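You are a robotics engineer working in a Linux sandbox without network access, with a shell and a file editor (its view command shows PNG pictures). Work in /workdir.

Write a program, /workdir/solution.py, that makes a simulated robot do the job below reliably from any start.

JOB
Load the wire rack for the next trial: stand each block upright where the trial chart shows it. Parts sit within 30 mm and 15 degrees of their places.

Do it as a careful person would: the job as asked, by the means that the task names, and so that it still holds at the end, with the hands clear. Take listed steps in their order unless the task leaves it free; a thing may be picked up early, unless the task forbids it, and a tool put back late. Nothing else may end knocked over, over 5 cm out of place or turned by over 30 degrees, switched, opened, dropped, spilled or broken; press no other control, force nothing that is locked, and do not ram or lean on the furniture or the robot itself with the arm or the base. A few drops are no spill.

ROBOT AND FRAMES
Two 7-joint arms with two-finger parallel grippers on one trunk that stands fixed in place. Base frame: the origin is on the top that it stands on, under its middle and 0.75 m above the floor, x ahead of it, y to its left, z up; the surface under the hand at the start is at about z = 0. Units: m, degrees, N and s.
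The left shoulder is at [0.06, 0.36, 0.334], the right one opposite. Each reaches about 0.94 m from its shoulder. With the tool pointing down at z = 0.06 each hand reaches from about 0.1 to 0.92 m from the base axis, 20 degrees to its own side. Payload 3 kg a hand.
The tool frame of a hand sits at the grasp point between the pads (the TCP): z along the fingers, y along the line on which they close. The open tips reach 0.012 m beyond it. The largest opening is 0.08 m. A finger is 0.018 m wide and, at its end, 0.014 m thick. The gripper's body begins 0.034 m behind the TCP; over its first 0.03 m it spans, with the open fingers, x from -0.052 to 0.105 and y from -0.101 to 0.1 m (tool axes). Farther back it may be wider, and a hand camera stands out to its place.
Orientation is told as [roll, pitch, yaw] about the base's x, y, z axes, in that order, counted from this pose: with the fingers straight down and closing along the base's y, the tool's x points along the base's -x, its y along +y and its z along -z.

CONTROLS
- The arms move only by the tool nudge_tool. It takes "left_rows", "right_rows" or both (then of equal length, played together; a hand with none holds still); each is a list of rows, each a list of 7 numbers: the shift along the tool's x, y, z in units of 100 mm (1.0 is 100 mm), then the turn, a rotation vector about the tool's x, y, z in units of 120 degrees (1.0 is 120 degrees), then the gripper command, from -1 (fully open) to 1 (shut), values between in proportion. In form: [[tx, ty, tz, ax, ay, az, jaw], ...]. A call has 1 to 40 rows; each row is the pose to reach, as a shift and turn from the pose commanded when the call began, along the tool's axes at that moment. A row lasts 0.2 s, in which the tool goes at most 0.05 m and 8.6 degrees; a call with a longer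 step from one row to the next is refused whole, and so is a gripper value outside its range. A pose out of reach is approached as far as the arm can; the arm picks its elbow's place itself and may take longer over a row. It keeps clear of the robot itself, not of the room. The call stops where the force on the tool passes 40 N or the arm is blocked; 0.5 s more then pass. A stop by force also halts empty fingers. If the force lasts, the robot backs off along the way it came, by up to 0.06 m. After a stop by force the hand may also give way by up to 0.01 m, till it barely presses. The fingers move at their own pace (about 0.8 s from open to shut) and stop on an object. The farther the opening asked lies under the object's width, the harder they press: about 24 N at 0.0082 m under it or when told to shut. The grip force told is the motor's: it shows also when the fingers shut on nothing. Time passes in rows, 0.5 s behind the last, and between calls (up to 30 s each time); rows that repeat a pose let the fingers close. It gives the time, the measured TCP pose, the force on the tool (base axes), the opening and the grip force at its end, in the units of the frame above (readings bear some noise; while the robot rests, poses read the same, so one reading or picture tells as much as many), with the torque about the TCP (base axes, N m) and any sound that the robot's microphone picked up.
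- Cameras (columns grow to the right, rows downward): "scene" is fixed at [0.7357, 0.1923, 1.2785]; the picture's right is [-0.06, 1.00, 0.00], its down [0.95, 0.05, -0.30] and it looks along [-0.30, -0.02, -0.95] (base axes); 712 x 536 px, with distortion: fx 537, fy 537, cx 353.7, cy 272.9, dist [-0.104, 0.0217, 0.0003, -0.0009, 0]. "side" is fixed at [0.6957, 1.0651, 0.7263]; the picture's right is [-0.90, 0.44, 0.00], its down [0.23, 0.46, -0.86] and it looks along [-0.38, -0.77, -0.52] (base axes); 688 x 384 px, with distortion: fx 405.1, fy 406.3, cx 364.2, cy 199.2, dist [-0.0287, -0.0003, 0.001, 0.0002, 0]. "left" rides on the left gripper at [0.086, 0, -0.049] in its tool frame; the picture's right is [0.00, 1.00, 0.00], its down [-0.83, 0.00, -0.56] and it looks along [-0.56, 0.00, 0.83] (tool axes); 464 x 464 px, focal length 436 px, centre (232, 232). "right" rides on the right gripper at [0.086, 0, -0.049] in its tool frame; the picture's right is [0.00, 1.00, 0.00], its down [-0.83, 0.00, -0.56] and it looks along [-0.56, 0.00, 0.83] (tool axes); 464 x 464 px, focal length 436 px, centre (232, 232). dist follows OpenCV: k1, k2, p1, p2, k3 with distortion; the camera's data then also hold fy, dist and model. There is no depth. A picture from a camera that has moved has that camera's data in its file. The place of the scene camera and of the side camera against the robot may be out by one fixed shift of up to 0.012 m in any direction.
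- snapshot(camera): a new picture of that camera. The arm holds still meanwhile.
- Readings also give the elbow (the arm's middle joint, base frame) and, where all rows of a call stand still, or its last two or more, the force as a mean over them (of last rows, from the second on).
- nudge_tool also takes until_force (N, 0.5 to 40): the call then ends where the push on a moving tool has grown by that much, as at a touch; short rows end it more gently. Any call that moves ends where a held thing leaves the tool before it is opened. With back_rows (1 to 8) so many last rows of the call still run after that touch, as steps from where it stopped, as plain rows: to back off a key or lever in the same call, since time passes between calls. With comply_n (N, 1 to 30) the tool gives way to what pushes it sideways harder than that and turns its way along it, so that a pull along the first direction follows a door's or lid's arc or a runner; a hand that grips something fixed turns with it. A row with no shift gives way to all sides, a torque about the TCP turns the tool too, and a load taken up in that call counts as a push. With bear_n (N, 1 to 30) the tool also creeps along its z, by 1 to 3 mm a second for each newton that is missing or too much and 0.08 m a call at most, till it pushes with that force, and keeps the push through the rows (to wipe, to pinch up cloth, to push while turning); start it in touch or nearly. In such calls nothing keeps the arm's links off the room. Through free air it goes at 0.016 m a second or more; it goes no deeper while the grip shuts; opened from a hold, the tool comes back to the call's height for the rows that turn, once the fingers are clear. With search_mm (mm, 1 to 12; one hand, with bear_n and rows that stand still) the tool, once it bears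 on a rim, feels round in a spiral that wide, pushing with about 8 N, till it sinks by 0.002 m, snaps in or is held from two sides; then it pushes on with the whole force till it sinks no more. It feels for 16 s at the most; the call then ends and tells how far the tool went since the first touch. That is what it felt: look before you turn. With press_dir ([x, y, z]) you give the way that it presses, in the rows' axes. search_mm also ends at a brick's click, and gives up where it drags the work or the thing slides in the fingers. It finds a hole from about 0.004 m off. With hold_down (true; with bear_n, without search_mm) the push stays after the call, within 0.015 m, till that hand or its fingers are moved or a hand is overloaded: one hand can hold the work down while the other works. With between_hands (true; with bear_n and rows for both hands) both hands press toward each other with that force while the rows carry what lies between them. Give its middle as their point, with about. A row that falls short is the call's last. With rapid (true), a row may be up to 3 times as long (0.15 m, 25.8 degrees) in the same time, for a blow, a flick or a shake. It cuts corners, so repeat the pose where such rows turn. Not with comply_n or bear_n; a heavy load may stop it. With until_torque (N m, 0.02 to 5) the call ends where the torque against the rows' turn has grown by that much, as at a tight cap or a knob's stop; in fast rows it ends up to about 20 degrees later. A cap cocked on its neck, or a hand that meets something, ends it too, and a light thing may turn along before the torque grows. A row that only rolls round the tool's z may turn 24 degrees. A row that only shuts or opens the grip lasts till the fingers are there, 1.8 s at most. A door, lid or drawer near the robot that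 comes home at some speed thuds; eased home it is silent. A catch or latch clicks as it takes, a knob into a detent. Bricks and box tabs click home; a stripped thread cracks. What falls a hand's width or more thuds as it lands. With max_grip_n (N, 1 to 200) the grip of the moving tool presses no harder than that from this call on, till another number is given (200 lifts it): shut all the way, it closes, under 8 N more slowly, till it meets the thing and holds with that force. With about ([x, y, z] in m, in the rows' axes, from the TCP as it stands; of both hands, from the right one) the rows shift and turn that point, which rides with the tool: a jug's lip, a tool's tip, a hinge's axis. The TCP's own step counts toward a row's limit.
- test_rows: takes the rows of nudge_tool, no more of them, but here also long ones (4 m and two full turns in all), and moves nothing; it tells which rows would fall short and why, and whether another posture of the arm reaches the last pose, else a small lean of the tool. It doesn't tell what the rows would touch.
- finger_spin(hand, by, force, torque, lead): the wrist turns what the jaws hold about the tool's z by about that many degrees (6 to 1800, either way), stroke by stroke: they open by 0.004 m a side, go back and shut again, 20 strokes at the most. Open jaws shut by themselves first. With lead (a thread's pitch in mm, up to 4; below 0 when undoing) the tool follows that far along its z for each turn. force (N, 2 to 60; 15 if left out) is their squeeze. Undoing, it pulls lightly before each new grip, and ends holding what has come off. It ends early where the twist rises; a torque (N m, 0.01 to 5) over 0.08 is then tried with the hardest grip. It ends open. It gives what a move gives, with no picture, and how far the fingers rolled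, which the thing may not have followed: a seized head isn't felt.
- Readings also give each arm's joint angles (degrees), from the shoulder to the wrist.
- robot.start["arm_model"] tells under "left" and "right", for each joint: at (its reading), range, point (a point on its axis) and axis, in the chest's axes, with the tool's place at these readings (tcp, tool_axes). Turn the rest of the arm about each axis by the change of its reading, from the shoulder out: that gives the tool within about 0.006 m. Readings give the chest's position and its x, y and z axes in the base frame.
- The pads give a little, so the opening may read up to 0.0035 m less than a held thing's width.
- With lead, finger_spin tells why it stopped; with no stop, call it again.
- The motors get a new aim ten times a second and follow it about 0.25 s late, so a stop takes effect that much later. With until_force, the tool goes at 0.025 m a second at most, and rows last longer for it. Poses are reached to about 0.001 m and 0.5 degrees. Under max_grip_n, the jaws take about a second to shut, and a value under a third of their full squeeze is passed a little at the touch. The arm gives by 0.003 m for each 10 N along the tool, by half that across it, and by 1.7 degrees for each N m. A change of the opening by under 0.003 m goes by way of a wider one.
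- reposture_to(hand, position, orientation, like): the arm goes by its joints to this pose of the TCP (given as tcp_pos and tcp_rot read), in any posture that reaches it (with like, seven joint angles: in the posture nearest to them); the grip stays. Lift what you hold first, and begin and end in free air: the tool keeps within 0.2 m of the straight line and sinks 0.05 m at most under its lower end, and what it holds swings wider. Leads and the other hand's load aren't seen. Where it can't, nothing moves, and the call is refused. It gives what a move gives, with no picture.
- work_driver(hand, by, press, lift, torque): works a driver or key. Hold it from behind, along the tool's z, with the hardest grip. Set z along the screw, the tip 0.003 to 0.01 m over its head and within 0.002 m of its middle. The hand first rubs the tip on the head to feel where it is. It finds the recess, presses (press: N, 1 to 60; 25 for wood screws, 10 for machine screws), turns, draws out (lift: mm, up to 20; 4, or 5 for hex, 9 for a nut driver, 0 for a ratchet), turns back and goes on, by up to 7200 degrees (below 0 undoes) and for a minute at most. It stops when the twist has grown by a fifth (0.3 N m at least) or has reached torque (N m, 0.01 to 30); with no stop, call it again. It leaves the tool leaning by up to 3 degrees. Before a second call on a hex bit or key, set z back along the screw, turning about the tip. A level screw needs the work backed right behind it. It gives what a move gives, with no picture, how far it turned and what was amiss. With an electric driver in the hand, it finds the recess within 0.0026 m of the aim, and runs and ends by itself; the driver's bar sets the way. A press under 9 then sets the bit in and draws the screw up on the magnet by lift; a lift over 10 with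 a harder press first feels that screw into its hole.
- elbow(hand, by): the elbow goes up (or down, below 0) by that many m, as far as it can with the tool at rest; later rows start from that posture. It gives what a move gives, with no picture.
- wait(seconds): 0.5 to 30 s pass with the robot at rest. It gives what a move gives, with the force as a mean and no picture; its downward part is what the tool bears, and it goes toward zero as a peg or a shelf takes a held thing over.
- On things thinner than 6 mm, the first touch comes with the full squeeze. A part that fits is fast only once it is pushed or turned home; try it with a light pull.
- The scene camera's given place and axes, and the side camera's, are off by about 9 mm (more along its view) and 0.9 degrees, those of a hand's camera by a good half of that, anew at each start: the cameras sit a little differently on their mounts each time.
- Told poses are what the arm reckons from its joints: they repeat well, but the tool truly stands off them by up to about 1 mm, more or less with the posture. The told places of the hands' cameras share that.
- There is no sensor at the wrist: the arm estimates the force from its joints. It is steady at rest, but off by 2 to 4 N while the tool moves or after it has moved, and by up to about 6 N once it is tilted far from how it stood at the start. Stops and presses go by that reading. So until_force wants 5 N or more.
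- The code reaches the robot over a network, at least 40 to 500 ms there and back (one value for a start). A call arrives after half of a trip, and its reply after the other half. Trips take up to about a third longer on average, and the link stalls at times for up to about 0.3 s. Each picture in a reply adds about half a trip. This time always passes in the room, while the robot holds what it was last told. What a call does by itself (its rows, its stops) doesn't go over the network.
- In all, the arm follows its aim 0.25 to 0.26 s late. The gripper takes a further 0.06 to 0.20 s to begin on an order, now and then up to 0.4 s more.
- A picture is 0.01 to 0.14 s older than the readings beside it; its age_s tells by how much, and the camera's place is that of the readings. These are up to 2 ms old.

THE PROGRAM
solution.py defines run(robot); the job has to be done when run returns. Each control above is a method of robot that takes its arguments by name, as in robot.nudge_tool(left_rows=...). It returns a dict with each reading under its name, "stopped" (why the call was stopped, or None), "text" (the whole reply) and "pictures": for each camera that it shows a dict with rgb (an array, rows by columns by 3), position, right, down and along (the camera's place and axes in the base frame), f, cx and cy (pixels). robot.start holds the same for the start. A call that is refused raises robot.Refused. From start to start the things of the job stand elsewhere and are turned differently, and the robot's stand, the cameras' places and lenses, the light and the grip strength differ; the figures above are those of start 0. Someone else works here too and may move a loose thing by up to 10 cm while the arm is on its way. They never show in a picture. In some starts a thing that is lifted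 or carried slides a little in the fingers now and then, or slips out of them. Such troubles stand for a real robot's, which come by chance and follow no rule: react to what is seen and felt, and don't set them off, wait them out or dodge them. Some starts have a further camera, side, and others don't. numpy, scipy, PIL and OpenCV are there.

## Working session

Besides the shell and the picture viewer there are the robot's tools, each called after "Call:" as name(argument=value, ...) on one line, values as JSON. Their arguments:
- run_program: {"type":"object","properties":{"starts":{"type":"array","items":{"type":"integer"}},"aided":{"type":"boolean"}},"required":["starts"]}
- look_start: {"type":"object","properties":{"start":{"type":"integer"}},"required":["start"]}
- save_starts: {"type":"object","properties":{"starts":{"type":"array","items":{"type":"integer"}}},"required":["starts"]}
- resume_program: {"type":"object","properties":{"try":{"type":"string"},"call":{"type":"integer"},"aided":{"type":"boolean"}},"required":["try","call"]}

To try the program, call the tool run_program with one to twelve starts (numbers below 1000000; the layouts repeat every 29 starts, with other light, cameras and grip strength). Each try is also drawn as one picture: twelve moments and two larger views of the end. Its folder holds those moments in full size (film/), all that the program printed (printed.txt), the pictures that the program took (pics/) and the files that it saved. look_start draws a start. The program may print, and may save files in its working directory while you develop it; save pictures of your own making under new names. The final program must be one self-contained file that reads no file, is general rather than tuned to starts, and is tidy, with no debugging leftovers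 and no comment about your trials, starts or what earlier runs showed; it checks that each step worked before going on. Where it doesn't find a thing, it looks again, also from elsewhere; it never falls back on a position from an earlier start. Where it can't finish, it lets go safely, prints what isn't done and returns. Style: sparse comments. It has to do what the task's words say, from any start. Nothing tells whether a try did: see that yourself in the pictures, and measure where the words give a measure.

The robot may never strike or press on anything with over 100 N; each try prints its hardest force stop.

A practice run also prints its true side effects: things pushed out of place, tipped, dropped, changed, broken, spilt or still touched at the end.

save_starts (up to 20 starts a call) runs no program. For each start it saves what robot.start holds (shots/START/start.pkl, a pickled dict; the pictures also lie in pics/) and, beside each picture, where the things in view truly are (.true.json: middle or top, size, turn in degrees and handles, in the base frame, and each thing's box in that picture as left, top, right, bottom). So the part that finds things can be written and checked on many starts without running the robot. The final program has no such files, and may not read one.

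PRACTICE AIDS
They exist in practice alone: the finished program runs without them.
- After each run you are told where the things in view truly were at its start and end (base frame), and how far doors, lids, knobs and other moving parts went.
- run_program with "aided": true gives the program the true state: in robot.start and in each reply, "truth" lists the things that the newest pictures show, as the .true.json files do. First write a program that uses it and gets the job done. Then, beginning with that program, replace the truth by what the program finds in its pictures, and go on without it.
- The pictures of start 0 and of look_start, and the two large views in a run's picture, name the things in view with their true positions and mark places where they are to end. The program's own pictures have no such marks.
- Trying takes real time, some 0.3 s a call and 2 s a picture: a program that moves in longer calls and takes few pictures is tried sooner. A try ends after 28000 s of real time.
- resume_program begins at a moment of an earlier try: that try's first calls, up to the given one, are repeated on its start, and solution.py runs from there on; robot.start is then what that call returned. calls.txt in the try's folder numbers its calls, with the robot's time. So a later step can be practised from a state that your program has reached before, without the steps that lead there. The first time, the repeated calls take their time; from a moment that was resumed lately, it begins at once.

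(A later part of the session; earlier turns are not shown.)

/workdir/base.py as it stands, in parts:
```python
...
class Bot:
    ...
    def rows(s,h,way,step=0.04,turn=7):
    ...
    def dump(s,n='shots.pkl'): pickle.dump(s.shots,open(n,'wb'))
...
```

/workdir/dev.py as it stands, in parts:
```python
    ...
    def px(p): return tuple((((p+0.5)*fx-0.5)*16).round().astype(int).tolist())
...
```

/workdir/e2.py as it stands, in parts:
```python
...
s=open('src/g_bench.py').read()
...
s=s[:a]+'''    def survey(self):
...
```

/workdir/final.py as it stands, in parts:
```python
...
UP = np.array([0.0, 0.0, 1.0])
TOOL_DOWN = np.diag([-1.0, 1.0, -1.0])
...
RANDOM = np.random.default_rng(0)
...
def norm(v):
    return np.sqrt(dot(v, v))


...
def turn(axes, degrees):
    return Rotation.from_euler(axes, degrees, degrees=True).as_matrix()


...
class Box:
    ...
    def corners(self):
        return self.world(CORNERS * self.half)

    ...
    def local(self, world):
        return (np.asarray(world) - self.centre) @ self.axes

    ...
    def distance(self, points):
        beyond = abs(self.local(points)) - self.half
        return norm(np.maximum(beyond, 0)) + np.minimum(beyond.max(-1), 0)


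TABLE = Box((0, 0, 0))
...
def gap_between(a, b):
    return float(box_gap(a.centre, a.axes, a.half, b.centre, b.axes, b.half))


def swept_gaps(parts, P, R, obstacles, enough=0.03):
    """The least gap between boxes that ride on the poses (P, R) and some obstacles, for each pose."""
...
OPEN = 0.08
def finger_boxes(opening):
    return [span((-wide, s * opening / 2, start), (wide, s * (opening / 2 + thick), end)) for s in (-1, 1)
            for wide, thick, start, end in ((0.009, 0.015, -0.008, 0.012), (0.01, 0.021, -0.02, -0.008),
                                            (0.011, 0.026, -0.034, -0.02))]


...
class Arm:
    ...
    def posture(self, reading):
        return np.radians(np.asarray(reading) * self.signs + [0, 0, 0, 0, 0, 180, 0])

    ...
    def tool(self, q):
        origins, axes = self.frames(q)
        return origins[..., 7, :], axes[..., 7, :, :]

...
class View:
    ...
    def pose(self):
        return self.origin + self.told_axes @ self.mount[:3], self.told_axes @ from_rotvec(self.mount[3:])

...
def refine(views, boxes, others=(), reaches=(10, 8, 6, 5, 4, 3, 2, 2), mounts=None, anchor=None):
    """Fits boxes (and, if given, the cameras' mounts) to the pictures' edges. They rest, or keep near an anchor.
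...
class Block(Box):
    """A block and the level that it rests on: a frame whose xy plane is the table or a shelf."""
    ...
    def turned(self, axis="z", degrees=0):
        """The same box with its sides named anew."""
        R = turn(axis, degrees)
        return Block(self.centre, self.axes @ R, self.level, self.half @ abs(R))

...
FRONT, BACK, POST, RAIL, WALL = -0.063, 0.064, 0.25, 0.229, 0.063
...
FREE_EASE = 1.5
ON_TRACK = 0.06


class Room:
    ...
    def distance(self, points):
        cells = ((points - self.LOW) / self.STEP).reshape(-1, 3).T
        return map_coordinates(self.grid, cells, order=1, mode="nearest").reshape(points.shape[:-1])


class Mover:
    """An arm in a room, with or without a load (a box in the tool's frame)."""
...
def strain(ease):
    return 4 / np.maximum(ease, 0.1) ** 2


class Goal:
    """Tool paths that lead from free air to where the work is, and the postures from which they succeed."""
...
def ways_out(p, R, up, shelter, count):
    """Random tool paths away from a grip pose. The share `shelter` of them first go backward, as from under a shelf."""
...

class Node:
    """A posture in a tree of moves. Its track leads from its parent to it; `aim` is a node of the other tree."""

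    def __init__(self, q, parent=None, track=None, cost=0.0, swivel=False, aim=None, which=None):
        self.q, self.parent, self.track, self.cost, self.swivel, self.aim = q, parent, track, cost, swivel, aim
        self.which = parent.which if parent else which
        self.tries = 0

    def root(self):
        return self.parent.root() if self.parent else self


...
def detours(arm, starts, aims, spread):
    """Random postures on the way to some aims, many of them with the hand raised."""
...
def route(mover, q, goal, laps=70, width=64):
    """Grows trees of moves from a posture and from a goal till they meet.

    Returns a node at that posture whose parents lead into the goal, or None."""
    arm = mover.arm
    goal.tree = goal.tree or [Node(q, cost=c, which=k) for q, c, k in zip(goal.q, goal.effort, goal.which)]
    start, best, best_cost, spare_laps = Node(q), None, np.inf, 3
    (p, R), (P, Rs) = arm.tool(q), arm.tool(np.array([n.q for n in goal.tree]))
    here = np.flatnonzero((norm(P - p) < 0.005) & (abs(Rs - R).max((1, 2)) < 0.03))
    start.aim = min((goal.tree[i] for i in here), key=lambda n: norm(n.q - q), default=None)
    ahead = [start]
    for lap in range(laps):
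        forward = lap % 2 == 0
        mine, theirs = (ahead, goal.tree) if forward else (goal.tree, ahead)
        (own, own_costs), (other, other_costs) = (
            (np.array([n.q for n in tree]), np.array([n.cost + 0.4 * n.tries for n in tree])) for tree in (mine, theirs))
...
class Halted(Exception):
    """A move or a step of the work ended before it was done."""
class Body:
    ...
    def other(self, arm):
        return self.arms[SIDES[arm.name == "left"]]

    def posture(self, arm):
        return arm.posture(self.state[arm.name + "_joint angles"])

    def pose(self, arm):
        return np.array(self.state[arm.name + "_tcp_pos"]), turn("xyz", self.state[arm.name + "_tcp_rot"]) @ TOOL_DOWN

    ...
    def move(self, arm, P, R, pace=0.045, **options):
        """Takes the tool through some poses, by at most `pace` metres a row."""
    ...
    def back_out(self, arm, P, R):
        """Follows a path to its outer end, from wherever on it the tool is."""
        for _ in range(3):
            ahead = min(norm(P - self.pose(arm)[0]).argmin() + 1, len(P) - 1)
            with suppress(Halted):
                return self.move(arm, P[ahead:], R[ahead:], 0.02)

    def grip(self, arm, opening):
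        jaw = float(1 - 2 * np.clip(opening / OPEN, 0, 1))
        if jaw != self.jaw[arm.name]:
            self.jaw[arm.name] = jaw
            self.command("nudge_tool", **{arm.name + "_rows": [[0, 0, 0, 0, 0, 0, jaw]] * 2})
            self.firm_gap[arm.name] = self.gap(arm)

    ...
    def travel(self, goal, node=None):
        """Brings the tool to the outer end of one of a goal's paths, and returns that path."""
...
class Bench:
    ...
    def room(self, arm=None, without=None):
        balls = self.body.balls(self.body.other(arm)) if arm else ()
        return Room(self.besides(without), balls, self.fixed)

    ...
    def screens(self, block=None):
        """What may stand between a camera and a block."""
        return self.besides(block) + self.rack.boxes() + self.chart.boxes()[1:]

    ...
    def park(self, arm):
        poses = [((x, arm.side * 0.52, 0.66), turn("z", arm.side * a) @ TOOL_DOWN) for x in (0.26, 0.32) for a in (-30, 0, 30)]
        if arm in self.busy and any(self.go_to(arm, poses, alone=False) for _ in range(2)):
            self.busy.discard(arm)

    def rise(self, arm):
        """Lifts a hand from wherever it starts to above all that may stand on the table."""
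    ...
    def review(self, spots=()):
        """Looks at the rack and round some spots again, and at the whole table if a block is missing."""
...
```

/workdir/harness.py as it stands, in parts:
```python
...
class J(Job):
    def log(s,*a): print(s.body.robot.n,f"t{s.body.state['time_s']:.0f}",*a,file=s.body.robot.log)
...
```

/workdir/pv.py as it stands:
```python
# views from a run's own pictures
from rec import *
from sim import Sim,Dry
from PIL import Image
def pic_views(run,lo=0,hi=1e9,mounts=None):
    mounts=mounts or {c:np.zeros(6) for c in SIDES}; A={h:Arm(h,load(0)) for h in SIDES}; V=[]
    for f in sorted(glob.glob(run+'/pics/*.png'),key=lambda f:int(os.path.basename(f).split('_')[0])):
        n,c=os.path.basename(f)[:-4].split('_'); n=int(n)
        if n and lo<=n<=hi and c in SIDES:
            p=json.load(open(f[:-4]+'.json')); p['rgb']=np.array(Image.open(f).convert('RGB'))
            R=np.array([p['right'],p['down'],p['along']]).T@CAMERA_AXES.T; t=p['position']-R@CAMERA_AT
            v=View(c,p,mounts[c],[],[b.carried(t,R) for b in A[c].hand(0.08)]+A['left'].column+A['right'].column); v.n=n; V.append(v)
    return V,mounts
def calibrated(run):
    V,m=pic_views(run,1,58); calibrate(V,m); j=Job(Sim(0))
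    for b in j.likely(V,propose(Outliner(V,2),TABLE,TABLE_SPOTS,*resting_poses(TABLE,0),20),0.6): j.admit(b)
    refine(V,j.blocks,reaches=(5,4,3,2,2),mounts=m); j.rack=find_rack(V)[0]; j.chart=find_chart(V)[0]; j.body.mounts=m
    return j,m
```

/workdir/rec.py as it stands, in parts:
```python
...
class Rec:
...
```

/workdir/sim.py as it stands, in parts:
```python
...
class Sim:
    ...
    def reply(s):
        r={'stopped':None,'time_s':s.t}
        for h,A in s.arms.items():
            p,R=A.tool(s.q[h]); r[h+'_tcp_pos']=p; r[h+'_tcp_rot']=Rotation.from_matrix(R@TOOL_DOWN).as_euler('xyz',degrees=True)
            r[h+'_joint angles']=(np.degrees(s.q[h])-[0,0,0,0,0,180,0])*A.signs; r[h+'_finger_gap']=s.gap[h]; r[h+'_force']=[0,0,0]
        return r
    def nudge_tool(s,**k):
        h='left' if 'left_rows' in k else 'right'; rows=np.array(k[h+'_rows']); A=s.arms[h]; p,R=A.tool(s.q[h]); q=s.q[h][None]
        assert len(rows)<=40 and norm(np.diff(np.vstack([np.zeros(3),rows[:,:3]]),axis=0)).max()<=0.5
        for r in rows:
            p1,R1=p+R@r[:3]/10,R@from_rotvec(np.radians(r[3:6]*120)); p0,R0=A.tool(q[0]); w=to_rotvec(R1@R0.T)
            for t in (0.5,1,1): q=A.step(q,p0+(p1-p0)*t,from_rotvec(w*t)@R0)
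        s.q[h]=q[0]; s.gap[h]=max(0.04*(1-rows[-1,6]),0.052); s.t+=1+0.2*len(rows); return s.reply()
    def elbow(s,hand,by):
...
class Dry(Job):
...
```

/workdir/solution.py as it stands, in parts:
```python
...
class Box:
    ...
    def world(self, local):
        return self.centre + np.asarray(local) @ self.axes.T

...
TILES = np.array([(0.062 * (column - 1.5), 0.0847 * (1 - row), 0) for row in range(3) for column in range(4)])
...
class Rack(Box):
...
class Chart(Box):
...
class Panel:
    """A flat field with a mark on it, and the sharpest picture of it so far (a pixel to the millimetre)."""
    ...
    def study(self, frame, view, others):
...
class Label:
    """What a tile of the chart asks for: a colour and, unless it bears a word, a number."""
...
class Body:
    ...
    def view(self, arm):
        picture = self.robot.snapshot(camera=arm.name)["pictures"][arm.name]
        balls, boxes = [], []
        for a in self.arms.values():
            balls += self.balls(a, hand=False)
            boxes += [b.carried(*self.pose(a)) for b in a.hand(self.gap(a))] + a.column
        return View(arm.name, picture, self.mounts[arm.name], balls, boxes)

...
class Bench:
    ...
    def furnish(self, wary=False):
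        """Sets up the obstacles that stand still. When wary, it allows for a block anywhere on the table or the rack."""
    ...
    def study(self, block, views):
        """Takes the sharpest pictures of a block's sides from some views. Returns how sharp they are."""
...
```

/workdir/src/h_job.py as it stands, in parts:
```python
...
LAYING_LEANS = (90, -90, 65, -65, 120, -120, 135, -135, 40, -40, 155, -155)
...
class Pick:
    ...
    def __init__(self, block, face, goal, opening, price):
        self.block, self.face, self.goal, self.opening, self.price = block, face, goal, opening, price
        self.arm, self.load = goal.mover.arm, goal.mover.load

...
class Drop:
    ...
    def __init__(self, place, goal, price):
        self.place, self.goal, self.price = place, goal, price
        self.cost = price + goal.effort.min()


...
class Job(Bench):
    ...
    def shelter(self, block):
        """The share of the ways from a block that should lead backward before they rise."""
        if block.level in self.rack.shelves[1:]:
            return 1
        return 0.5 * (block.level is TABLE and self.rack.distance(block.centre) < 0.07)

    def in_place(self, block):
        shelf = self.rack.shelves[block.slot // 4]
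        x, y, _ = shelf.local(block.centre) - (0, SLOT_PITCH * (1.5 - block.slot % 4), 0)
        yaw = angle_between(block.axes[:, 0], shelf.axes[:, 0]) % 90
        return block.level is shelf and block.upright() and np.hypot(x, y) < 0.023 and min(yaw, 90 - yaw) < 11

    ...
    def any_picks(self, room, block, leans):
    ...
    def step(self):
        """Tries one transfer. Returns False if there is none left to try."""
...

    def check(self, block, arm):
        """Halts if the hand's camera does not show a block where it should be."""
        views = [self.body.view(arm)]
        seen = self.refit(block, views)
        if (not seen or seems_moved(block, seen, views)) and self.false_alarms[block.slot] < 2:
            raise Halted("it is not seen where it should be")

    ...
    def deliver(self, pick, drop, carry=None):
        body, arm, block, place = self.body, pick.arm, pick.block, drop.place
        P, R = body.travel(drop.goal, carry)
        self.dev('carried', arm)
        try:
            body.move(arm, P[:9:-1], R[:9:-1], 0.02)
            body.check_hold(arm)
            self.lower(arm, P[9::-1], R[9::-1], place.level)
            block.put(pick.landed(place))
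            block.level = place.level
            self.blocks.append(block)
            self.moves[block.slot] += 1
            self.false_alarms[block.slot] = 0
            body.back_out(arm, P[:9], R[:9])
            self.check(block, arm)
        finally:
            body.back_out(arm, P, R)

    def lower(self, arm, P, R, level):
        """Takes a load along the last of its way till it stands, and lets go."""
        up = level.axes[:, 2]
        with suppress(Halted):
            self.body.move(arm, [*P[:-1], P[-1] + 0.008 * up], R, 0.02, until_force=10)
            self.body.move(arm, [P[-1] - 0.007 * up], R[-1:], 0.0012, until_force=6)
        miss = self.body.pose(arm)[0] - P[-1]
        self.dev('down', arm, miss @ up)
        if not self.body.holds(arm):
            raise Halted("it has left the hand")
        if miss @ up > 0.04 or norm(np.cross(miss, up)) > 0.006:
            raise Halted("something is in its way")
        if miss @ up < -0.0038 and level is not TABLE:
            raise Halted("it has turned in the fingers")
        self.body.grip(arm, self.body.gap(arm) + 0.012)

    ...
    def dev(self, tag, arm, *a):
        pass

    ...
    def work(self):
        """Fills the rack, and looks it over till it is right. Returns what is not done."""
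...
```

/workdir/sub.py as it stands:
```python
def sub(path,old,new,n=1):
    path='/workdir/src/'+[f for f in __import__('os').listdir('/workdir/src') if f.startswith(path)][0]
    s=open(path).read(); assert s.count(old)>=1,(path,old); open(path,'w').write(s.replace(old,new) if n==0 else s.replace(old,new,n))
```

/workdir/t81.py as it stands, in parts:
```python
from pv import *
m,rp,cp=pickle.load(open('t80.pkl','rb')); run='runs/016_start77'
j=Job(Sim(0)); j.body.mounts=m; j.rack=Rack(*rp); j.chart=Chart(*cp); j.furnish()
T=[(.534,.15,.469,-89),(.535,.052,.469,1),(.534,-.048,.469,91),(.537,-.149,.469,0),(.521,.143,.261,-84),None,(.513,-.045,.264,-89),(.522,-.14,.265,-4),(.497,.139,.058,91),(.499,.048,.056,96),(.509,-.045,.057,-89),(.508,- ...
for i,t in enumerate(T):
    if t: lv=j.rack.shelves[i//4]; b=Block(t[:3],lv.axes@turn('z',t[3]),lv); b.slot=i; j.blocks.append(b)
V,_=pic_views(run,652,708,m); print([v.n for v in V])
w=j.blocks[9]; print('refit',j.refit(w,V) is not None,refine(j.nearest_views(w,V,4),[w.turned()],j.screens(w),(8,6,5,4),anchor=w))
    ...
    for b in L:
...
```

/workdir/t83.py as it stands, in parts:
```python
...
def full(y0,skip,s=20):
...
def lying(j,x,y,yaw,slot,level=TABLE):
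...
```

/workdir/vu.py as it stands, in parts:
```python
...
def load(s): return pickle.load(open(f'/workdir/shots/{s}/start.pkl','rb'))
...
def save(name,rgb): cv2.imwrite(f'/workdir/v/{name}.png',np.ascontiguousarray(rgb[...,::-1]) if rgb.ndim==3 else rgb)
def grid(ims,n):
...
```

View /workdir/v/a.png

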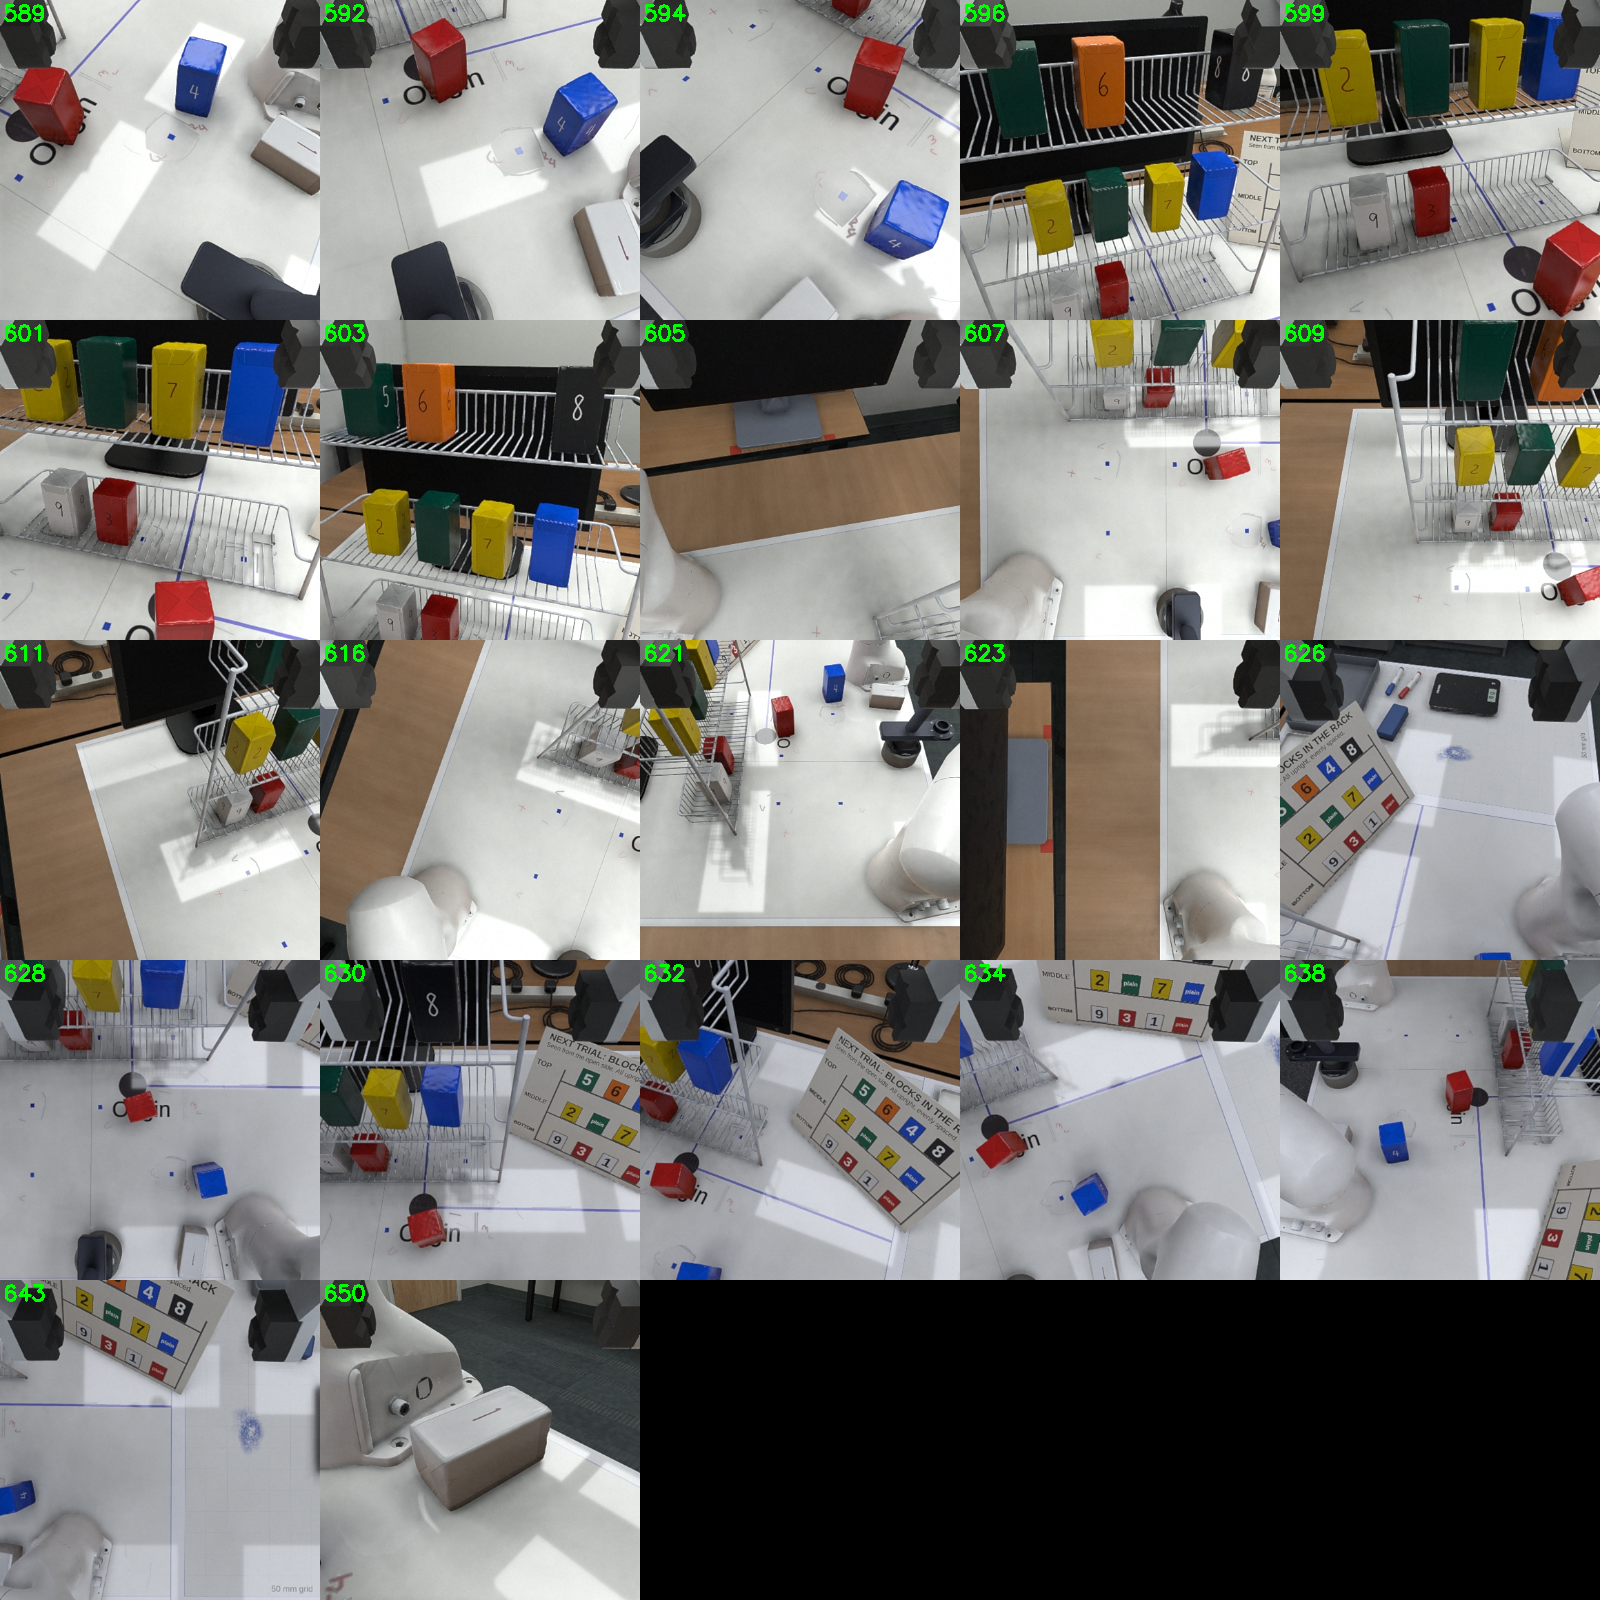

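```bash
cd /workdir; export OMP_NUM_THREADS=1; python - <<'E'
from sub import sub
sub('c_',"""        self.sides, self.strips, self.numbered = [], [], [True] * 4
""","""        self.sides, self.strips, self.numbered = [], [], [True] * 4
        self.flat = abs(level.axes[:, 2] @ self.axes).max() > 0.9975
""")
sub('c_',"        if abs(rise[k]) > 0.98:\n","        if self.flat:\n")
sub('g_',"""        rated = {}
        for block in proposals:
            found, shown = np.ravel(refine(views, [block], self.blocks))
            rated[block] = found * shown / (shown + 0.15)
        return""","""        def rate(block):
            found, shown = np.ravel(refine(views, [block], self.blocks))
            return found * shown / (shown + 0.15)

        rated = {}
        for block in proposals:
            score, propped = rate(block), block.turned()
            if self.rack and block.flat and any(gap_between(block, box) < 0.005 for box in self.screens()):
                propped.flat = False
                score, block = max((score, block), (rate(propped) - 0.06, propped), key=lambda pair: pair[0])
            rated[block] = score
        return""")
E
python t81.py | head -14
cat > t84.py <<'E'
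from sim import *
import sim,dev
dev.refine=lambda *a,**k:None
class S2(Sim):
    def nudge_tool(s,**k):
        h='left' if 'left_rows' in k else 'right'; rows=np.array(k[h+'_rows']); p,R=s.arms[h].tool(s.q[h])
        if rows[0,6]==1 and abs(rows[:,:6]).max()>0: s.T+=[(len(s.j.out),*(p+R@r[:3]/10)) for r in rows]
        return super().nudge_tool(**k)
for n in map(int,sys.argv[2:]):
    t=time.time(); r=S2(n); r.T=[]; j=Dry(r); r.j=j; j.n=n; j.work(); T=np.array(r.T); y0=j.rack.centre[1]
    pickle.dump((T,y0,j.out),open(f'/tmp/carry_{sys.argv[1]}_{n}.pkl','wb'))
    print(n,sum(j.in_place(b) for b in j.blocks),f'cpu {time.time()-t:.0f} t {r.t:.0f} moves {len(j.out)-1} rows {len(T)} back',(T[:,1]<0.17).sum(),'far back',(T[:,1]<0.1).sum(),'aside',(abs(T[:,2]-y0)>0.55).sum(),'high',(T[:,3]>0.62).sum(),flush=True)
E
(python t84.py a 20 11 & python t84.py a 19 21; wait)
```

```text
[652, 654, 656, 658, 660, 662, 664, 667, 669, 671, 673, 680, 686, 688, 691, 693, 695, 697, 700, 704, 708]
refit False (array([0.6695]), array([2.52]))
The block for place 4 of the middle shelf: it has turned in the fingers
The block for place 1 of the top shelf: it has turned in the fingers
The block for place 1 of the top shelf: it has turned in the fingers
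The block for place 1 of the top shelf: it has turned in the fingers
The block for place 1 of the top shelf: it has turned in the fingers
The block for place 1 of the top shelf: it has turned in the fingers
The block for place 1 of the top shelf: it has turned in the fingers
The block for place 1 of the top shelf: it has turned in the fingers
The block for place 1 of the top shelf: it has turned in the fingers
The block for place 4 of the top shelf: it has turned in the fingers
The block for place 4 of the top shelf: it has turned in the fingers
The block for place 4 of the top shelf: it has turned in the fingers
The block for place 4 of the top shelf: it has turned in the fingers
The block for place 4 of the top shelf: it has turned in the fingers
The block for place 4 of the top shelf: it has turned in the fingers
The block for place 4 of the top shelf: it has turned in the fingers
The block for place 4 of the top shelf: it has turned in the fingers
The block for place 2 of the top shelf: it has turned in the fingers
The block for place 2 of the top shelf: it has turned in the fingers
The block for place 2 of the top shelf: it has turned in the fingers
The block for place 2 of the top shelf: it has turned in the fingers
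The block for place 2 of the top shelf: it has turned in the fingers
The block for place 2 of the top shelf: it has turned in the fingers
The block for place 2 of the top shelf: it has turned in the fingers
The block for place 2 of the top shelf: it has turned in the fingers
The block for place 1 of the middle shelf: it has turned in the fingers
The block for place 1 of the middle shelf: it has turned in the fingers
The block for place 1 of the middle shelf: it has turned in the fingers
The block for place 1 of the middle shelf: it has turned in the fingers
The block for place 1 of the middle shelf: it has turned in the fingers
20 0 cpu 88 t 1970 moves 63 rows 4459 back 322 far back 1 aside 91 high 564
The block for place 4 of the middle shelf: it has turned in the fingers
The block for place 1 of the top shelf: it has turned in the fingers
The block for place 1 of the top shelf: it has turned in the fingers
The block for place 1 of the top shelf: it has turned in the fingers
The block for place 1 of the top shelf: it has turned in the fingers
The block for place 1 of the top shelf: it has turned in the fingers
The block for place 1 of the top shelf: it has turned in the fingers
The block for place 1 of the top shelf: it has turned in the fingers
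The block for place 1 of the top shelf: it has turned in the fingers
The block for place 4 of the top shelf: it has turned in the fingers
The block for place 4 of the top shelf: it has turned in the fingers
The block for place 4 of the top shelf: it has turned in the fingers
The block for place 4 of the top shelf: it has turned in the fingers
The block for place 4 of the top shelf: it has turned in the fingers
The block for place 4 of the top shelf: it has turned in the fingers
The block for place 4 of the top shelf: it has turned in the fingers
The block for place 4 of the top shelf: it has turned in the fingers
The block for place 2 of the top shelf: it has turned in the fingers
The block for place 2 of the top shelf: it has turned in the fingers
The block for place 2 of the top shelf: it has turned in the fingers
The block for place 2 of the top shelf: it has turned in the fingers
The block for place 2 of the top shelf: it has turned in the fingers
The block for place 2 of the top shelf: it has turned in the fingers
The block for place 2 of the top shelf: it has turned in the fingers
The block for place 2 of the top shelf: it has turned in the fingers
The block for place 4 of the middle shelf: it has turned in the fingers
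The block for place 4 of the middle shelf: it has turned in the fingers
The block for place 4 of the middle shelf: it has turned in the fingers
The block for place 4 of the middle shelf: it has turned in the fingers
The block for place 4 of the middle shelf: it has turned in the fingers
19 0 cpu 110 t 1937 moves 63 rows 4384 back 221 far back 0 aside 260 high 528
The block for place 4 of the middle shelf: it has turned in the fingers
The block for place 1 of the top shelf: it has turned in the fingers
The block for place 1 of the top shelf: it has turned in the fingers
The block for place 1 of the top shelf: it has turned in the fingers
The block for place 1 of the top shelf: it has turned in the fingers
The block for place 1 of the top shelf: it has turned in the fingers
The block for place 1 of the top shelf: it has turned in the fingers
The block for place 1 of the top shelf: it has turned in the fingers
The block for place 1 of the top shelf: it has turned in the fingers
The block for place 2 of the top shelf: it has turned in the fingers
The block for place 2 of the top shelf: it has turned in the fingers
The block for place 2 of the top shelf: it has turned in the fingers
The block for place 2 of the top shelf: it has turned in the fingers
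The block for place 2 of the top shelf: it has turned in the fingers
The block for place 2 of the top shelf: it has turned in the fingers
The block for place 2 of the top shelf: it has turned in the fingers
The block for place 2 of the top shelf: it has turned in the fingers
The block for place 3 of the top shelf: it has turned in the fingers
The block for place 3 of the top shelf: it has turned in the fingers
The block for place 3 of the top shelf: it has turned in the fingers
The block for place 3 of the top shelf: it has turned in the fingers
The block for place 3 of the top shelf: it has turned in the fingers
The block for place 3 of the top shelf: it has turned in the fingers
The block for place 3 of the top shelf: it has turned in the fingers
The block for place 3 of the top shelf: it has turned in the fingers
The block for place 4 of the middle shelf: it has turned in the fingers
The block for place 2 of the middle shelf: it has turned in the fingers
The block for place 2 of the middle shelf: it has turned in the fingers
The block for place 2 of the middle shelf: it has turned in the fingers
The block for place 2 of the middle shelf: it has turned in the fingers
11 0 cpu 85 t 1832 moves 63 rows 4183 back 22 far back 0 aside 334 high 511
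The block for place 4 of the middle shelf: it has turned in the fingers
The block for place 2 of the top shelf: it has turned in the fingers
The block for place 2 of the top shelf: it has turned in the fingers
The block for place 2 of the top shelf: it has turned in the fingers
The block for place 2 of the top shelf: it has turned in the fingers
The block for place 2 of the top shelf: it has turned in the fingers
The block for place 2 of the top shelf: it has turned in the fingers
The block for place 2 of the top shelf: it has turned in the fingers
The block for place 2 of the top shelf: it has turned in the fingers
The block for place 3 of the top shelf: it has turned in the fingers
The block for place 3 of the top shelf: it has turned in the fingers
The block for place 3 of the top shelf: it has turned in the fingers
The block for place 3 of the top shelf: it has turned in the fingers
The block for place 3 of the top shelf: it has turned in the fingers
The block for place 3 of the top shelf: it has turned in the fingers
The block for place 3 of the top shelf: it has turned in the fingers
The block for place 3 of the top shelf: it has turned in the fingers
The block for place 4 of the middle shelf: it has turned in the fingers
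The block for place 4 of the middle shelf: it has turned in the fingers
The block for place 4 of the middle shelf: it has turned in the fingers
The block for place 4 of the middle shelf: it has turned in the fingers
The block for place 4 of the middle shelf: it has turned in the fingers
The block for place 4 of the middle shelf: it has turned in the fingers
The block for place 4 of the middle shelf: it has turned in the fingers
The block for place 2 of the middle shelf: it has turned in the fingers
The block for place 2 of the middle shelf: it has turned in the fingers
The block for place 2 of the middle shelf: it has turned in the fingers
The block for place 2 of the middle shelf: it has turned in the fingers
The block for place 2 of the middle shelf: it has turned in the fingers
The block for place 2 of the middle shelf: it has turned in the fingers
21 0 cpu 173 t 1858 moves 63 rows 4153 back 229 far back 32 aside 168 high 306Traceback (most recent call last):
  File "/workdir/t81.py", line 13, in <module>
    print(tilts,c0[P.index(b)].round(3),b.centre.round(3),round(angle_between(b.axes[:,2],UP)),b.half.round(3),f'{f:.2f} {s:.2f}',round(min(gap_between(b,o) for o in j.blocks+j.rack.boxes()),4))
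                   ~~~~~~~^^^
ValueError: <dev.Block object at 0x7fb69a592200> is not in list
```

```bash
cd /workdir; export OMP_NUM_THREADS=1; python - <<'E'
from sub import sub
sub('h_',"self.lower(arm, P[9::-1], R[9::-1], place.level)","self.lower(pick, P[9::-1], R[9::-1], place.level)")
sub('h_',"def lower(self, arm, P, R, level):","def lower(self, pick, P, R, level):")
sub('h_',"        up = level.axes[:, 2]\n","        arm, up = pick.arm, level.axes[:, 2]\n")
sub('h_',"and level is not TABLE:\n            raise Halted(\"it has turned in the fingers\")","and level is not TABLE and self.mishaps[pick.block.slot, arm] < 2:\n            raise Halted(\"it was not felt to meet the shelf\")")
s=open('sim.py').read()
s=s.replace("        for r in rows:\n","        if k.get('until_force')==6: rows=rows[:len(rows)//2]\n        for r in rows:\n").replace("s.t+=1+0.2*len(rows); return s.reply()","s.t+=1+0.2*len(rows); return {**s.reply(),'stopped':'touch' if k.get('until_force')==6 else None}")
open('sim.py','w').write(s)
E
sed -i 's/c0\[P.index(b)\].round(3),/b.flat,/' t81.py; python t81.py | head -12;  (python t84.py a 20 11 & python t84.py a 19 21; wait) | tail
```

```text
[652, 654, 656, 658, 660, 662, 664, 667, 669, 671, 673, 680, 686, 688, 691, 693, 695, 697, 700, 704, 708]
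refit False (array([0.6695]), array([2.52]))
(0, 90) False [ 0.411 -0.064  0.035] 84 [0.029 0.028 0.053] 0.84 13.39 -0.002
(0, 90) True [ 0.485 -0.055  0.472] 4 [0.028 0.027 0.052] 0.71 1.99 -0.0109
(0, 90) True [0.088 0.357 0.027] 90 [0.027 0.027 0.051] 0.64 0.85 0.3125
(0, 90) True [ 0.085 -0.35   0.027] 90 [0.027 0.027 0.051] 0.68 0.57 0.3135
(0, 90) True [ 0.579 -0.108  0.441] 94 [0.027 0.027 0.051] 0.64 1.06 -0.0402
(0, 90) True [0.017 0.398 0.027] 90 [0.027 0.027 0.051] 0.68 0.53 0.3776
(0, 90) True [ 0.564 -0.083  0.235] 90 [0.027 0.027 0.051] 0.59 0.92 -0.0127
(0, 90) True [-0.003 -0.014  0.027] 90 [0.027 0.027 0.05 ] 0.54 3.90 0.3928
(0, 90) True [0.516 0.209 0.447] 86 [0.028 0.027 0.051] 0.55 1.58 -0.0086
(0, 90) True [0.547 0.132 0.031] 90 [0.027 0.027 0.052] 0.51 4.77 -0.012
19 12 cpu 79 t 731 moves 16 rows 1074 back 37 far back 0 aside 17 high 56
The block for place 2 of the bottom shelf: no way found
20 12 cpu 81 t 661 moves 15 rows 1028 back 21 far back 0 aside 0 high 30
11 12 cpu 34 t 635 moves 14 rows 986 back 28 far back 0 aside 0 high 84
21 12 cpu 76 t 743 moves 16 rows 1119 back 62 far back 6 aside 0 high 61
```

```bash
cd /workdir; export OMP_NUM_THREADS=1; cat > t85.py <<'E'
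from dev import *
ims=[]
for f in sorted(glob.glob(f'/tmp/carry_{sys.argv[1]}_*.pkl')):
    T,y0,out=pickle.load(open(f,'rb')); im=np.full((300,560,3),255,np.uint8); px=lambda x,y:(int((0.8-y)*350),int((0.72-x)*350))
    cv2.rectangle(im,px(0.46,y0-0.25),px(0.59,y0+0.25),(0,0,0),1)
    for y in (-.36,0,.36): cv2.circle(im,px(0.06*(y!=0),y),35 if y else 17,(0,0,0),1)
    cv2.line(im,px(-.07,-.8),px(-.07,.8),(0,0,0),1)
    for a,b in zip(T,T[1:]):
        if a[0]==b[0]: h=np.clip(a[3]/0.65,0,1); cv2.line(im,px(*a[1:3]),px(*b[1:3]),(int(255*h),int(200*(1-abs(2*h-1))),int(255*(1-h))),1,cv2.LINE_AA)
    ims.append(im); d=norm(np.diff(T[:,1:],axis=0)); same=T[1:,0]==T[:-1,0]; print(f,'length',d[same].sum().round(1),' '.join(out))
save('a',grid(ims,2))
E
python t85.py a
```

```text
/tmp/carry_a_11.pkl length 14.0 7l57! 0l0 1l25 2l0 4l57 5l57 6l57 8l61 11l57 9l57 3l57* 3l0 10r25* 10r53 R
/tmp/carry_a_19.pkl length 14.3 7r57! 0l0 3l25 1r0 5l53 11r61 9r53 10r57 6l0* 6r57 2r25* 2l25 4l0* 4r61 8r57* 8r53 R
/tmp/carry_a_20.pkl length 12.4 7r57! 0l0 3r25 1r0 4r57 5r57 6r57 8r57 9r53 R 9r53 10r53 11r61 2r45* 2l0 R
/tmp/carry_a_21.pkl length 15.1 7r57! 1l25 2l0 5l57 6l61 8r57 11l61 9l61 0r0* 0l0 3l25* 3l0 4l0* 4r61 10r0* 10l57 R
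```

View /workdir/v/a.png

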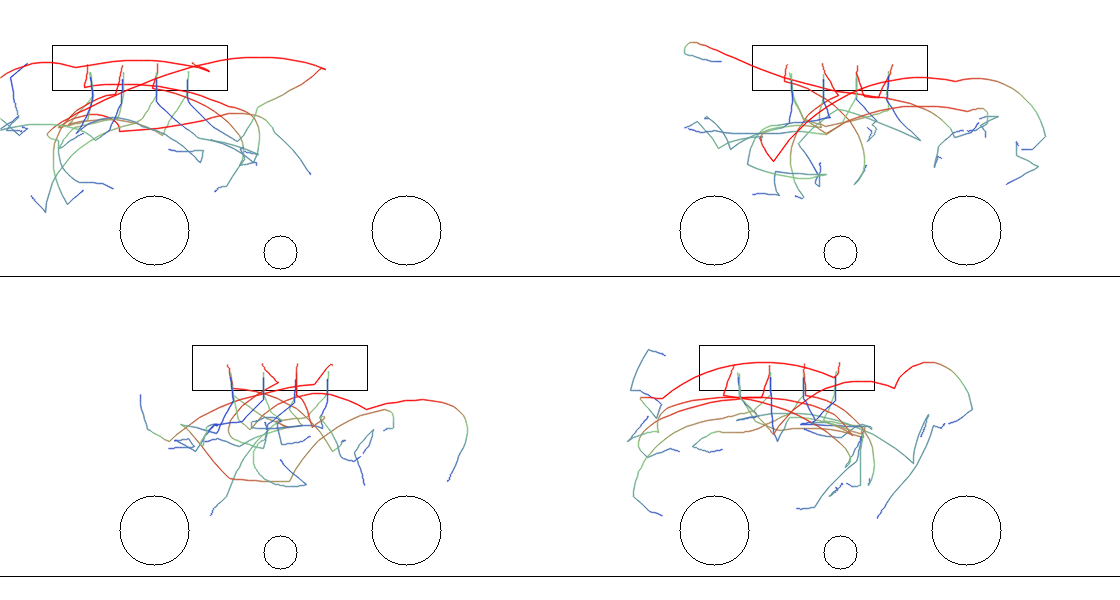

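```bash
cd /workdir; export OMP_NUM_THREADS=1; python - <<'E'
from sub import sub
sub('e_','''    def __init__(self, boxes, balls=(), base=None):
''','''    def __init__(self, boxes, balls=(), base=None):
        self.open_table = base and base.open_table
''')
sub('e_','''    def ease_along(self''','''    def astray(self, p):
        """How far a load is from the space over the open table, where a fall does least harm."""
        return 0 * p if self.load is None else p - np.clip(p, *self.room.open_table)

    def ease_along(self''')
sub('e_','''        low = 8 * np.maximum(0.24 - p[:, 2], 0)
        prices[live, t] = (norm(q - before) + 3 * norm(p - at[live])) * (0.6 + strain(ease) + tilt + low)
''','''        risk = 8 * np.maximum(0.24 - p[:, 2], 0) + norm(mover.astray(p) * (25, 15, 3))
        prices[live, t] = (norm(q - before) + 3 * norm(p - at[live])) * (0.6 + strain(ease) + tilt + risk)
''')
sub('e_','def detours(arm, starts, aims, spread):','def detours(mover, starts, aims, spread):')
sub('e_','''    count = len(starts)
''','''    arm, count = mover.arm, len(starts)
''')
sub('e_','''    lift = np.outer(RANDOM.random(count) < 0.6, 0.04 * UP)
    for _ in range(3):
        p, R = arm.tool(q)
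        q = arm.step(q, p + lift, R)
''','''    steered = RANDOM.random((count, 1)) < 0.6
    for _ in range(3):
        p, R = arm.tool(q)
        q = arm.step(q, p + steered * (0.04 * UP - np.clip(mover.astray(p), -0.05, 0.05)), R)
''')
sub('e_','detours(arm, own[picks]','detours(mover, own[picks]')
sub('e_','''    arm = mover.arm
    goal.tree = goal.tree or''','''    arm = mover.arm
    goal.tree = goal.tree or''')
sub('g_','''        if wary:
''','''        if self.rack:
            self.solid.open_table = self.rack.centre * (0, 1, 0) + [(0.22, -0.33, 0), (0.41, 0.42, 0.35)]
        if wary:
''')
E
(python t84.py b 20 11 & python t84.py b 19 21; wait) | tail; python t85.py b
```

```text
20 12 cpu 46 t 594 moves 14 rows 955 back 22 far back 0 aside 0 high 25
19 12 cpu 82 t 736 moves 16 rows 1069 back 19 far back 0 aside 19 high 32
11 12 cpu 62 t 631 moves 14 rows 971 back 25 far back 0 aside 0 high 42
21 12 cpu 100 t 768 moves 17 rows 1146 back 52 far back 16 aside 0 high 28
/tmp/carry_b_11.pkl length 12.7 7l57! 0l0 1l25 2l0 4l57 5l57 6l57 8l57 11l53 9l57 3l57* 3l0 10r25* 10r53 R
/tmp/carry_b_19.pkl length 12.0 7r57! 0l0 3l25 1r0 5l53 10r53 11l53 9l57 6r0* 6r57 2l25* 2l0 4l0* 4l57 8r57* 8r53 R
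/tmp/carry_b_20.pkl length 11.7 7r57! 0l0 3r25 1r0 4r57 5r57 6r57 8r57 9r53 11r0* 11r57 10r53 2r57* 2l0 R
/tmp/carry_b_21.pkl length 13.7 7r57! 1l25 2l0 5l57 8r57 11l61 9l57 0r0* 0l0 3l25* 3l0 4l0* 4l57 6r0* 6r57 10l0* 10l61 R
```

View /workdir/v/a.png

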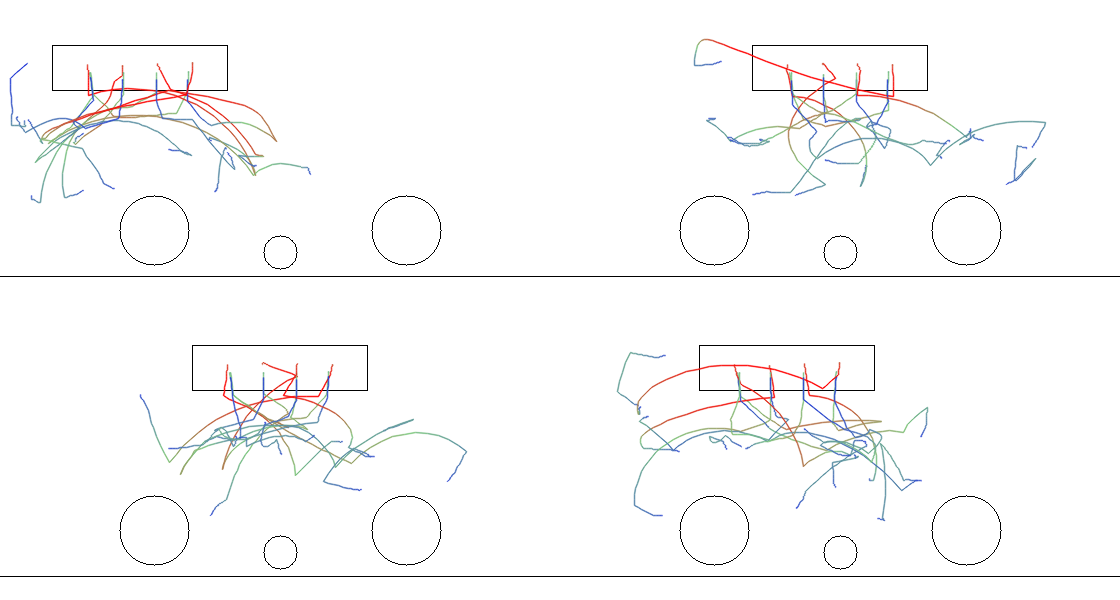

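```bash
cd /workdir; export OMP_NUM_THREADS=1; python - <<'E'
from sub import sub
sub('e_','''Node(q), None, np.inf, 3
''','''Node(q), None, np.inf, 3 if mover.load is None else 6
''')
sub('e_','''class Node:
''','''def slideway(mover, block, shift, R, shelter):
    """The ways to lay the shut fingertips on a block and draw it along its level. They run from the slide's end."""
    up, tips = block.level.axes[:, 2], finger_boxes(0)
    top = block.centre + up * (abs(up @ block.axes) @ block.half)
    p = top - 0.012 * R[:, 2] + up * (0.012 * R[:, 2] @ up - min((box.corners() @ R.T @ up).min() for box in tips))
    slide = p + np.linspace(1, 0, SLIDE_STEPS, endpoint=False)[:, None] * shift
    boxes, hand = [b for b in mover.room.boxes if b.distance(p) < 0.45], mover.arm.hand(0)
    if swept_gaps(hand, np.vstack([slide, p]), np.tile(R, (SLIDE_STEPS + 1, 1, 1)), boxes).min() < 0.005:
        return None
    P, Rs = ways_out(p, R, up, shelter, 20)
    P = np.concatenate([np.tile(slide, (len(P), 1, 1)), P], 1)
    Rs = np.concatenate([np.tile(R, (len(P), SLIDE_STEPS, 1, 1)), Rs], 1)
    room = swept_gaps(hand, P, Rs, boxes).min(1) / 0.005
    good = (room >= 1) & (swept_gaps(hand, P, Rs, [block])[:, SLIDE_STEPS + 1:].min(1) > 0.003)
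    return Goal(mover, P[good], Rs[good], strain(room[good]), 200) or None


class Node:
''')
sub('e_','''ON_TRACK = 0.06
''','''ON_TRACK = 0.06
SLIDE_STEPS = 8
''')
sub('h_','''    def check(self, block, arm):''','''    def slides(self, block):
        """Ways to draw a block over its level to where it can be gripped, each with the shift that it gives."""
        room, level = self.room(without=block), block.level
        others = [b for b in room.boxes if not isinstance(b, KeepOut)]
        spare = np.minimum([gap_between(block, b) - 0.002 for b in others], 0.002)
        shifts = [length * level.axes @ turn("z", a)[0] for length in (0.03, 0.06, 0.1, 0.15) for a in range(0, 360, 30)]
        for shift in sorted(shifts, key=lambda s: norm(block.centre + s - np.mean(room.open_table, 0)) + 1.2 * norm(s)):
            way = [Block(block.centre + t * shift, block.axes, level, block.half) for t in np.linspace(0.2, 1, 5)]
            if (level is not TABLE and level.local(way[-1].centre)[0] < FRONT + 0.012
                    or any(gap_between(b, other) < least for b in way for other, least in zip(others, spare))
                    or not self.any_picks(room, way[-1], LAYING_LEANS)):
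                continue
            for lean, yaw, arm in itertools.product((0, 25, 50, 65), range(0, 360, 30), self.arms):
                goal = slideway(Mover(arm, room), block, shift, level.axes @ turn("yz", (-lean, yaw)) @ TOOL_DOWN,
                                self.shelter(block))
                if goal:
                    yield goal, shift
                    break

    def draw_out(self, block):
        """Slides a fallen block that can't be gripped where it is. Returns whether it tried to."""
        for goal, shift in itertools.islice(self.slides(block), 4):
            arm, up = goal.mover.arm, block.level.axes[:, 2]
            self.park(self.body.other(arm))
            goal.mover = Mover(arm, self.room(arm))
            fetch = route(goal.mover, self.body.posture(arm), goal)
            if fetch:
                break
        else:
            return False
        self.busy.add(arm)
        self.tries[block.slot] += 1
        self.body.grip(arm, 0)
        with suppress(Halted):
            P, R = self.body.travel(goal, fetch)
            with suppress(Halted):
                self.body.move(arm, P[:SLIDE_STEPS:-1], R[:SLIDE_STEPS:-1], 0.02, until_force=10)
                with suppress(Halted):
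                    self.body.move(arm, [P[SLIDE_STEPS] - 0.008 * up], R[:1], 0.0012, until_force=6)
                self.dev('touch', arm, self.body.pose(arm)[0] - P[SLIDE_STEPS])
                self.body.move(arm, [self.body.pose(arm)[0] + shift], R[:1], 0.006)
                self.dev('slid', arm, self.body.pose(arm)[0] - P[0])
                block.centre = block.centre + shift
            P = P + 0.014 * up * (np.arange(len(P)) <= SLIDE_STEPS)[:, None]
            self.body.move(arm, [self.body.pose(arm)[0] + 0.014 * up], [self.body.pose(arm)[1]], 0.02)
            self.body.back_out(arm, P, R)
        self.body.grip(arm, OPEN)
        self.review([block.centre] * (block.level is TABLE))
        return True

    def check(self, block, arm):''')
E
cat > t86.py <<'E'
from t83 import *
j=full(0.001,[10]); b=lying(j,0.011,-0.212,-9,10); t=time.time()
for g,s in itertools.islice(j.slides(b),4): print(g.mover.arm.name,s.round(3),g.R[0,0][:,2].round(2),g.R[0,0][:,0].round(2),len(g.q),round(time.time()-t,1))
E
python t86.py
```

```text
left [0.087 0.05  0.   ] [-0.   -0.42 -0.91] [ 0.    0.91 -0.42] 1 4.8
left [0.13  0.075 0.   ] [-0.   -0.42 -0.91] [ 0.    0.91 -0.42] 1 11.0
left [0.15 0.   0.  ] [-0.38 -0.66 -0.64] [ 0.32  0.56 -0.77] 13 16.4
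```

```bash
cd /workdir; export OMP_NUM_THREADS=1; cat > t87.py <<'E'
from pv import *
j,m=calibrated('runs/016_start78'); print(j.rack.place,j.chart.place); V,_=pic_views('runs/016_start78',55,62,m)
t=[Panel(0.016,0.018) for _ in TILES]
for v in V:
    for tile,at in zip(t,j.chart.world(TILES+(0,0.001,0))): tile.study(Box(at,j.chart.axes),v,[j.rack])
print([round(x.sharpness,2) for x in t])
pickle.dump((m,j.rack.place,j.chart.place,[(x.sharpness,x.image) for x in t]),open('t87.pkl','wb'))
E
python t87.py
cat > res78.py <<'E'
import sys
sys.path.insert(0,'/workdir')
exec(open('/workdir/harness.py').read().split('def run')[0])
T=[(.534,.151,.469,-179),(.533,.051,.469,0),(.535,-.049,.469,-89),(.536,-.149,.469,0),(.519,.141,.261,6),(.521,.047,.264,-179),(.514,-.047,.264,-4),(.522,-.14,.265,-4),(.498,.137,.058,0),(.499,.048,.056,-89),None,(.509,-.141,.058,175)]
class K(J):
    def dev(s,tag,arm,*a):
        s.log(tag,a,s.body.state[arm.name+'_force']); s.dev_hand=tag; s.body.view(arm); s.dev_hand=None
def run(robot):
    r=Rec(robot); r.start={**load(20),**robot.start}; j=K(r); r.job=j; import dev
    dev.print=lambda *a:j.log('  !!',*a)
    m,rp,cp,tl=pickle.load(open('/workdir/t87.pkl','rb')); j.body.mounts=m; j.rack=Rack(*rp); j.chart=Chart(*cp); j.furnish()
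    for sh,im in tl: p=Panel(0.016,0.018); p.sharpness,p.image=sh,im; j.labels.append(Label(p))
    for i,t in enumerate(T):
        lv=j.rack.shelves[i//4] if t else TABLE
        b=Block(t[:3],lv.axes@turn('z',t[3]),lv) if t else Block((0.011,-0.212,0.027),turn('yz',(90,-9)),lv); b.slot=i; j.blocks.append(b)
    j.review=lambda *a:None
    j.draw_out(j.blocks[10]); print(open('log.txt').read())
E
cp res78.py solution.py
```

```text
[0.5226 0.0008 0.5   ] [   0.5375   -0.4955 -117.75  ]
[np.float64(0.78), np.float64(0.92), np.float64(1.04), np.float64(1.13), np.float64(0.65), np.float64(0.74), np.float64(0.83), np.float64(0.88), np.float64(0.53), np.float64(0.59), np.float64(0.64), np.float64(0.67)]
```

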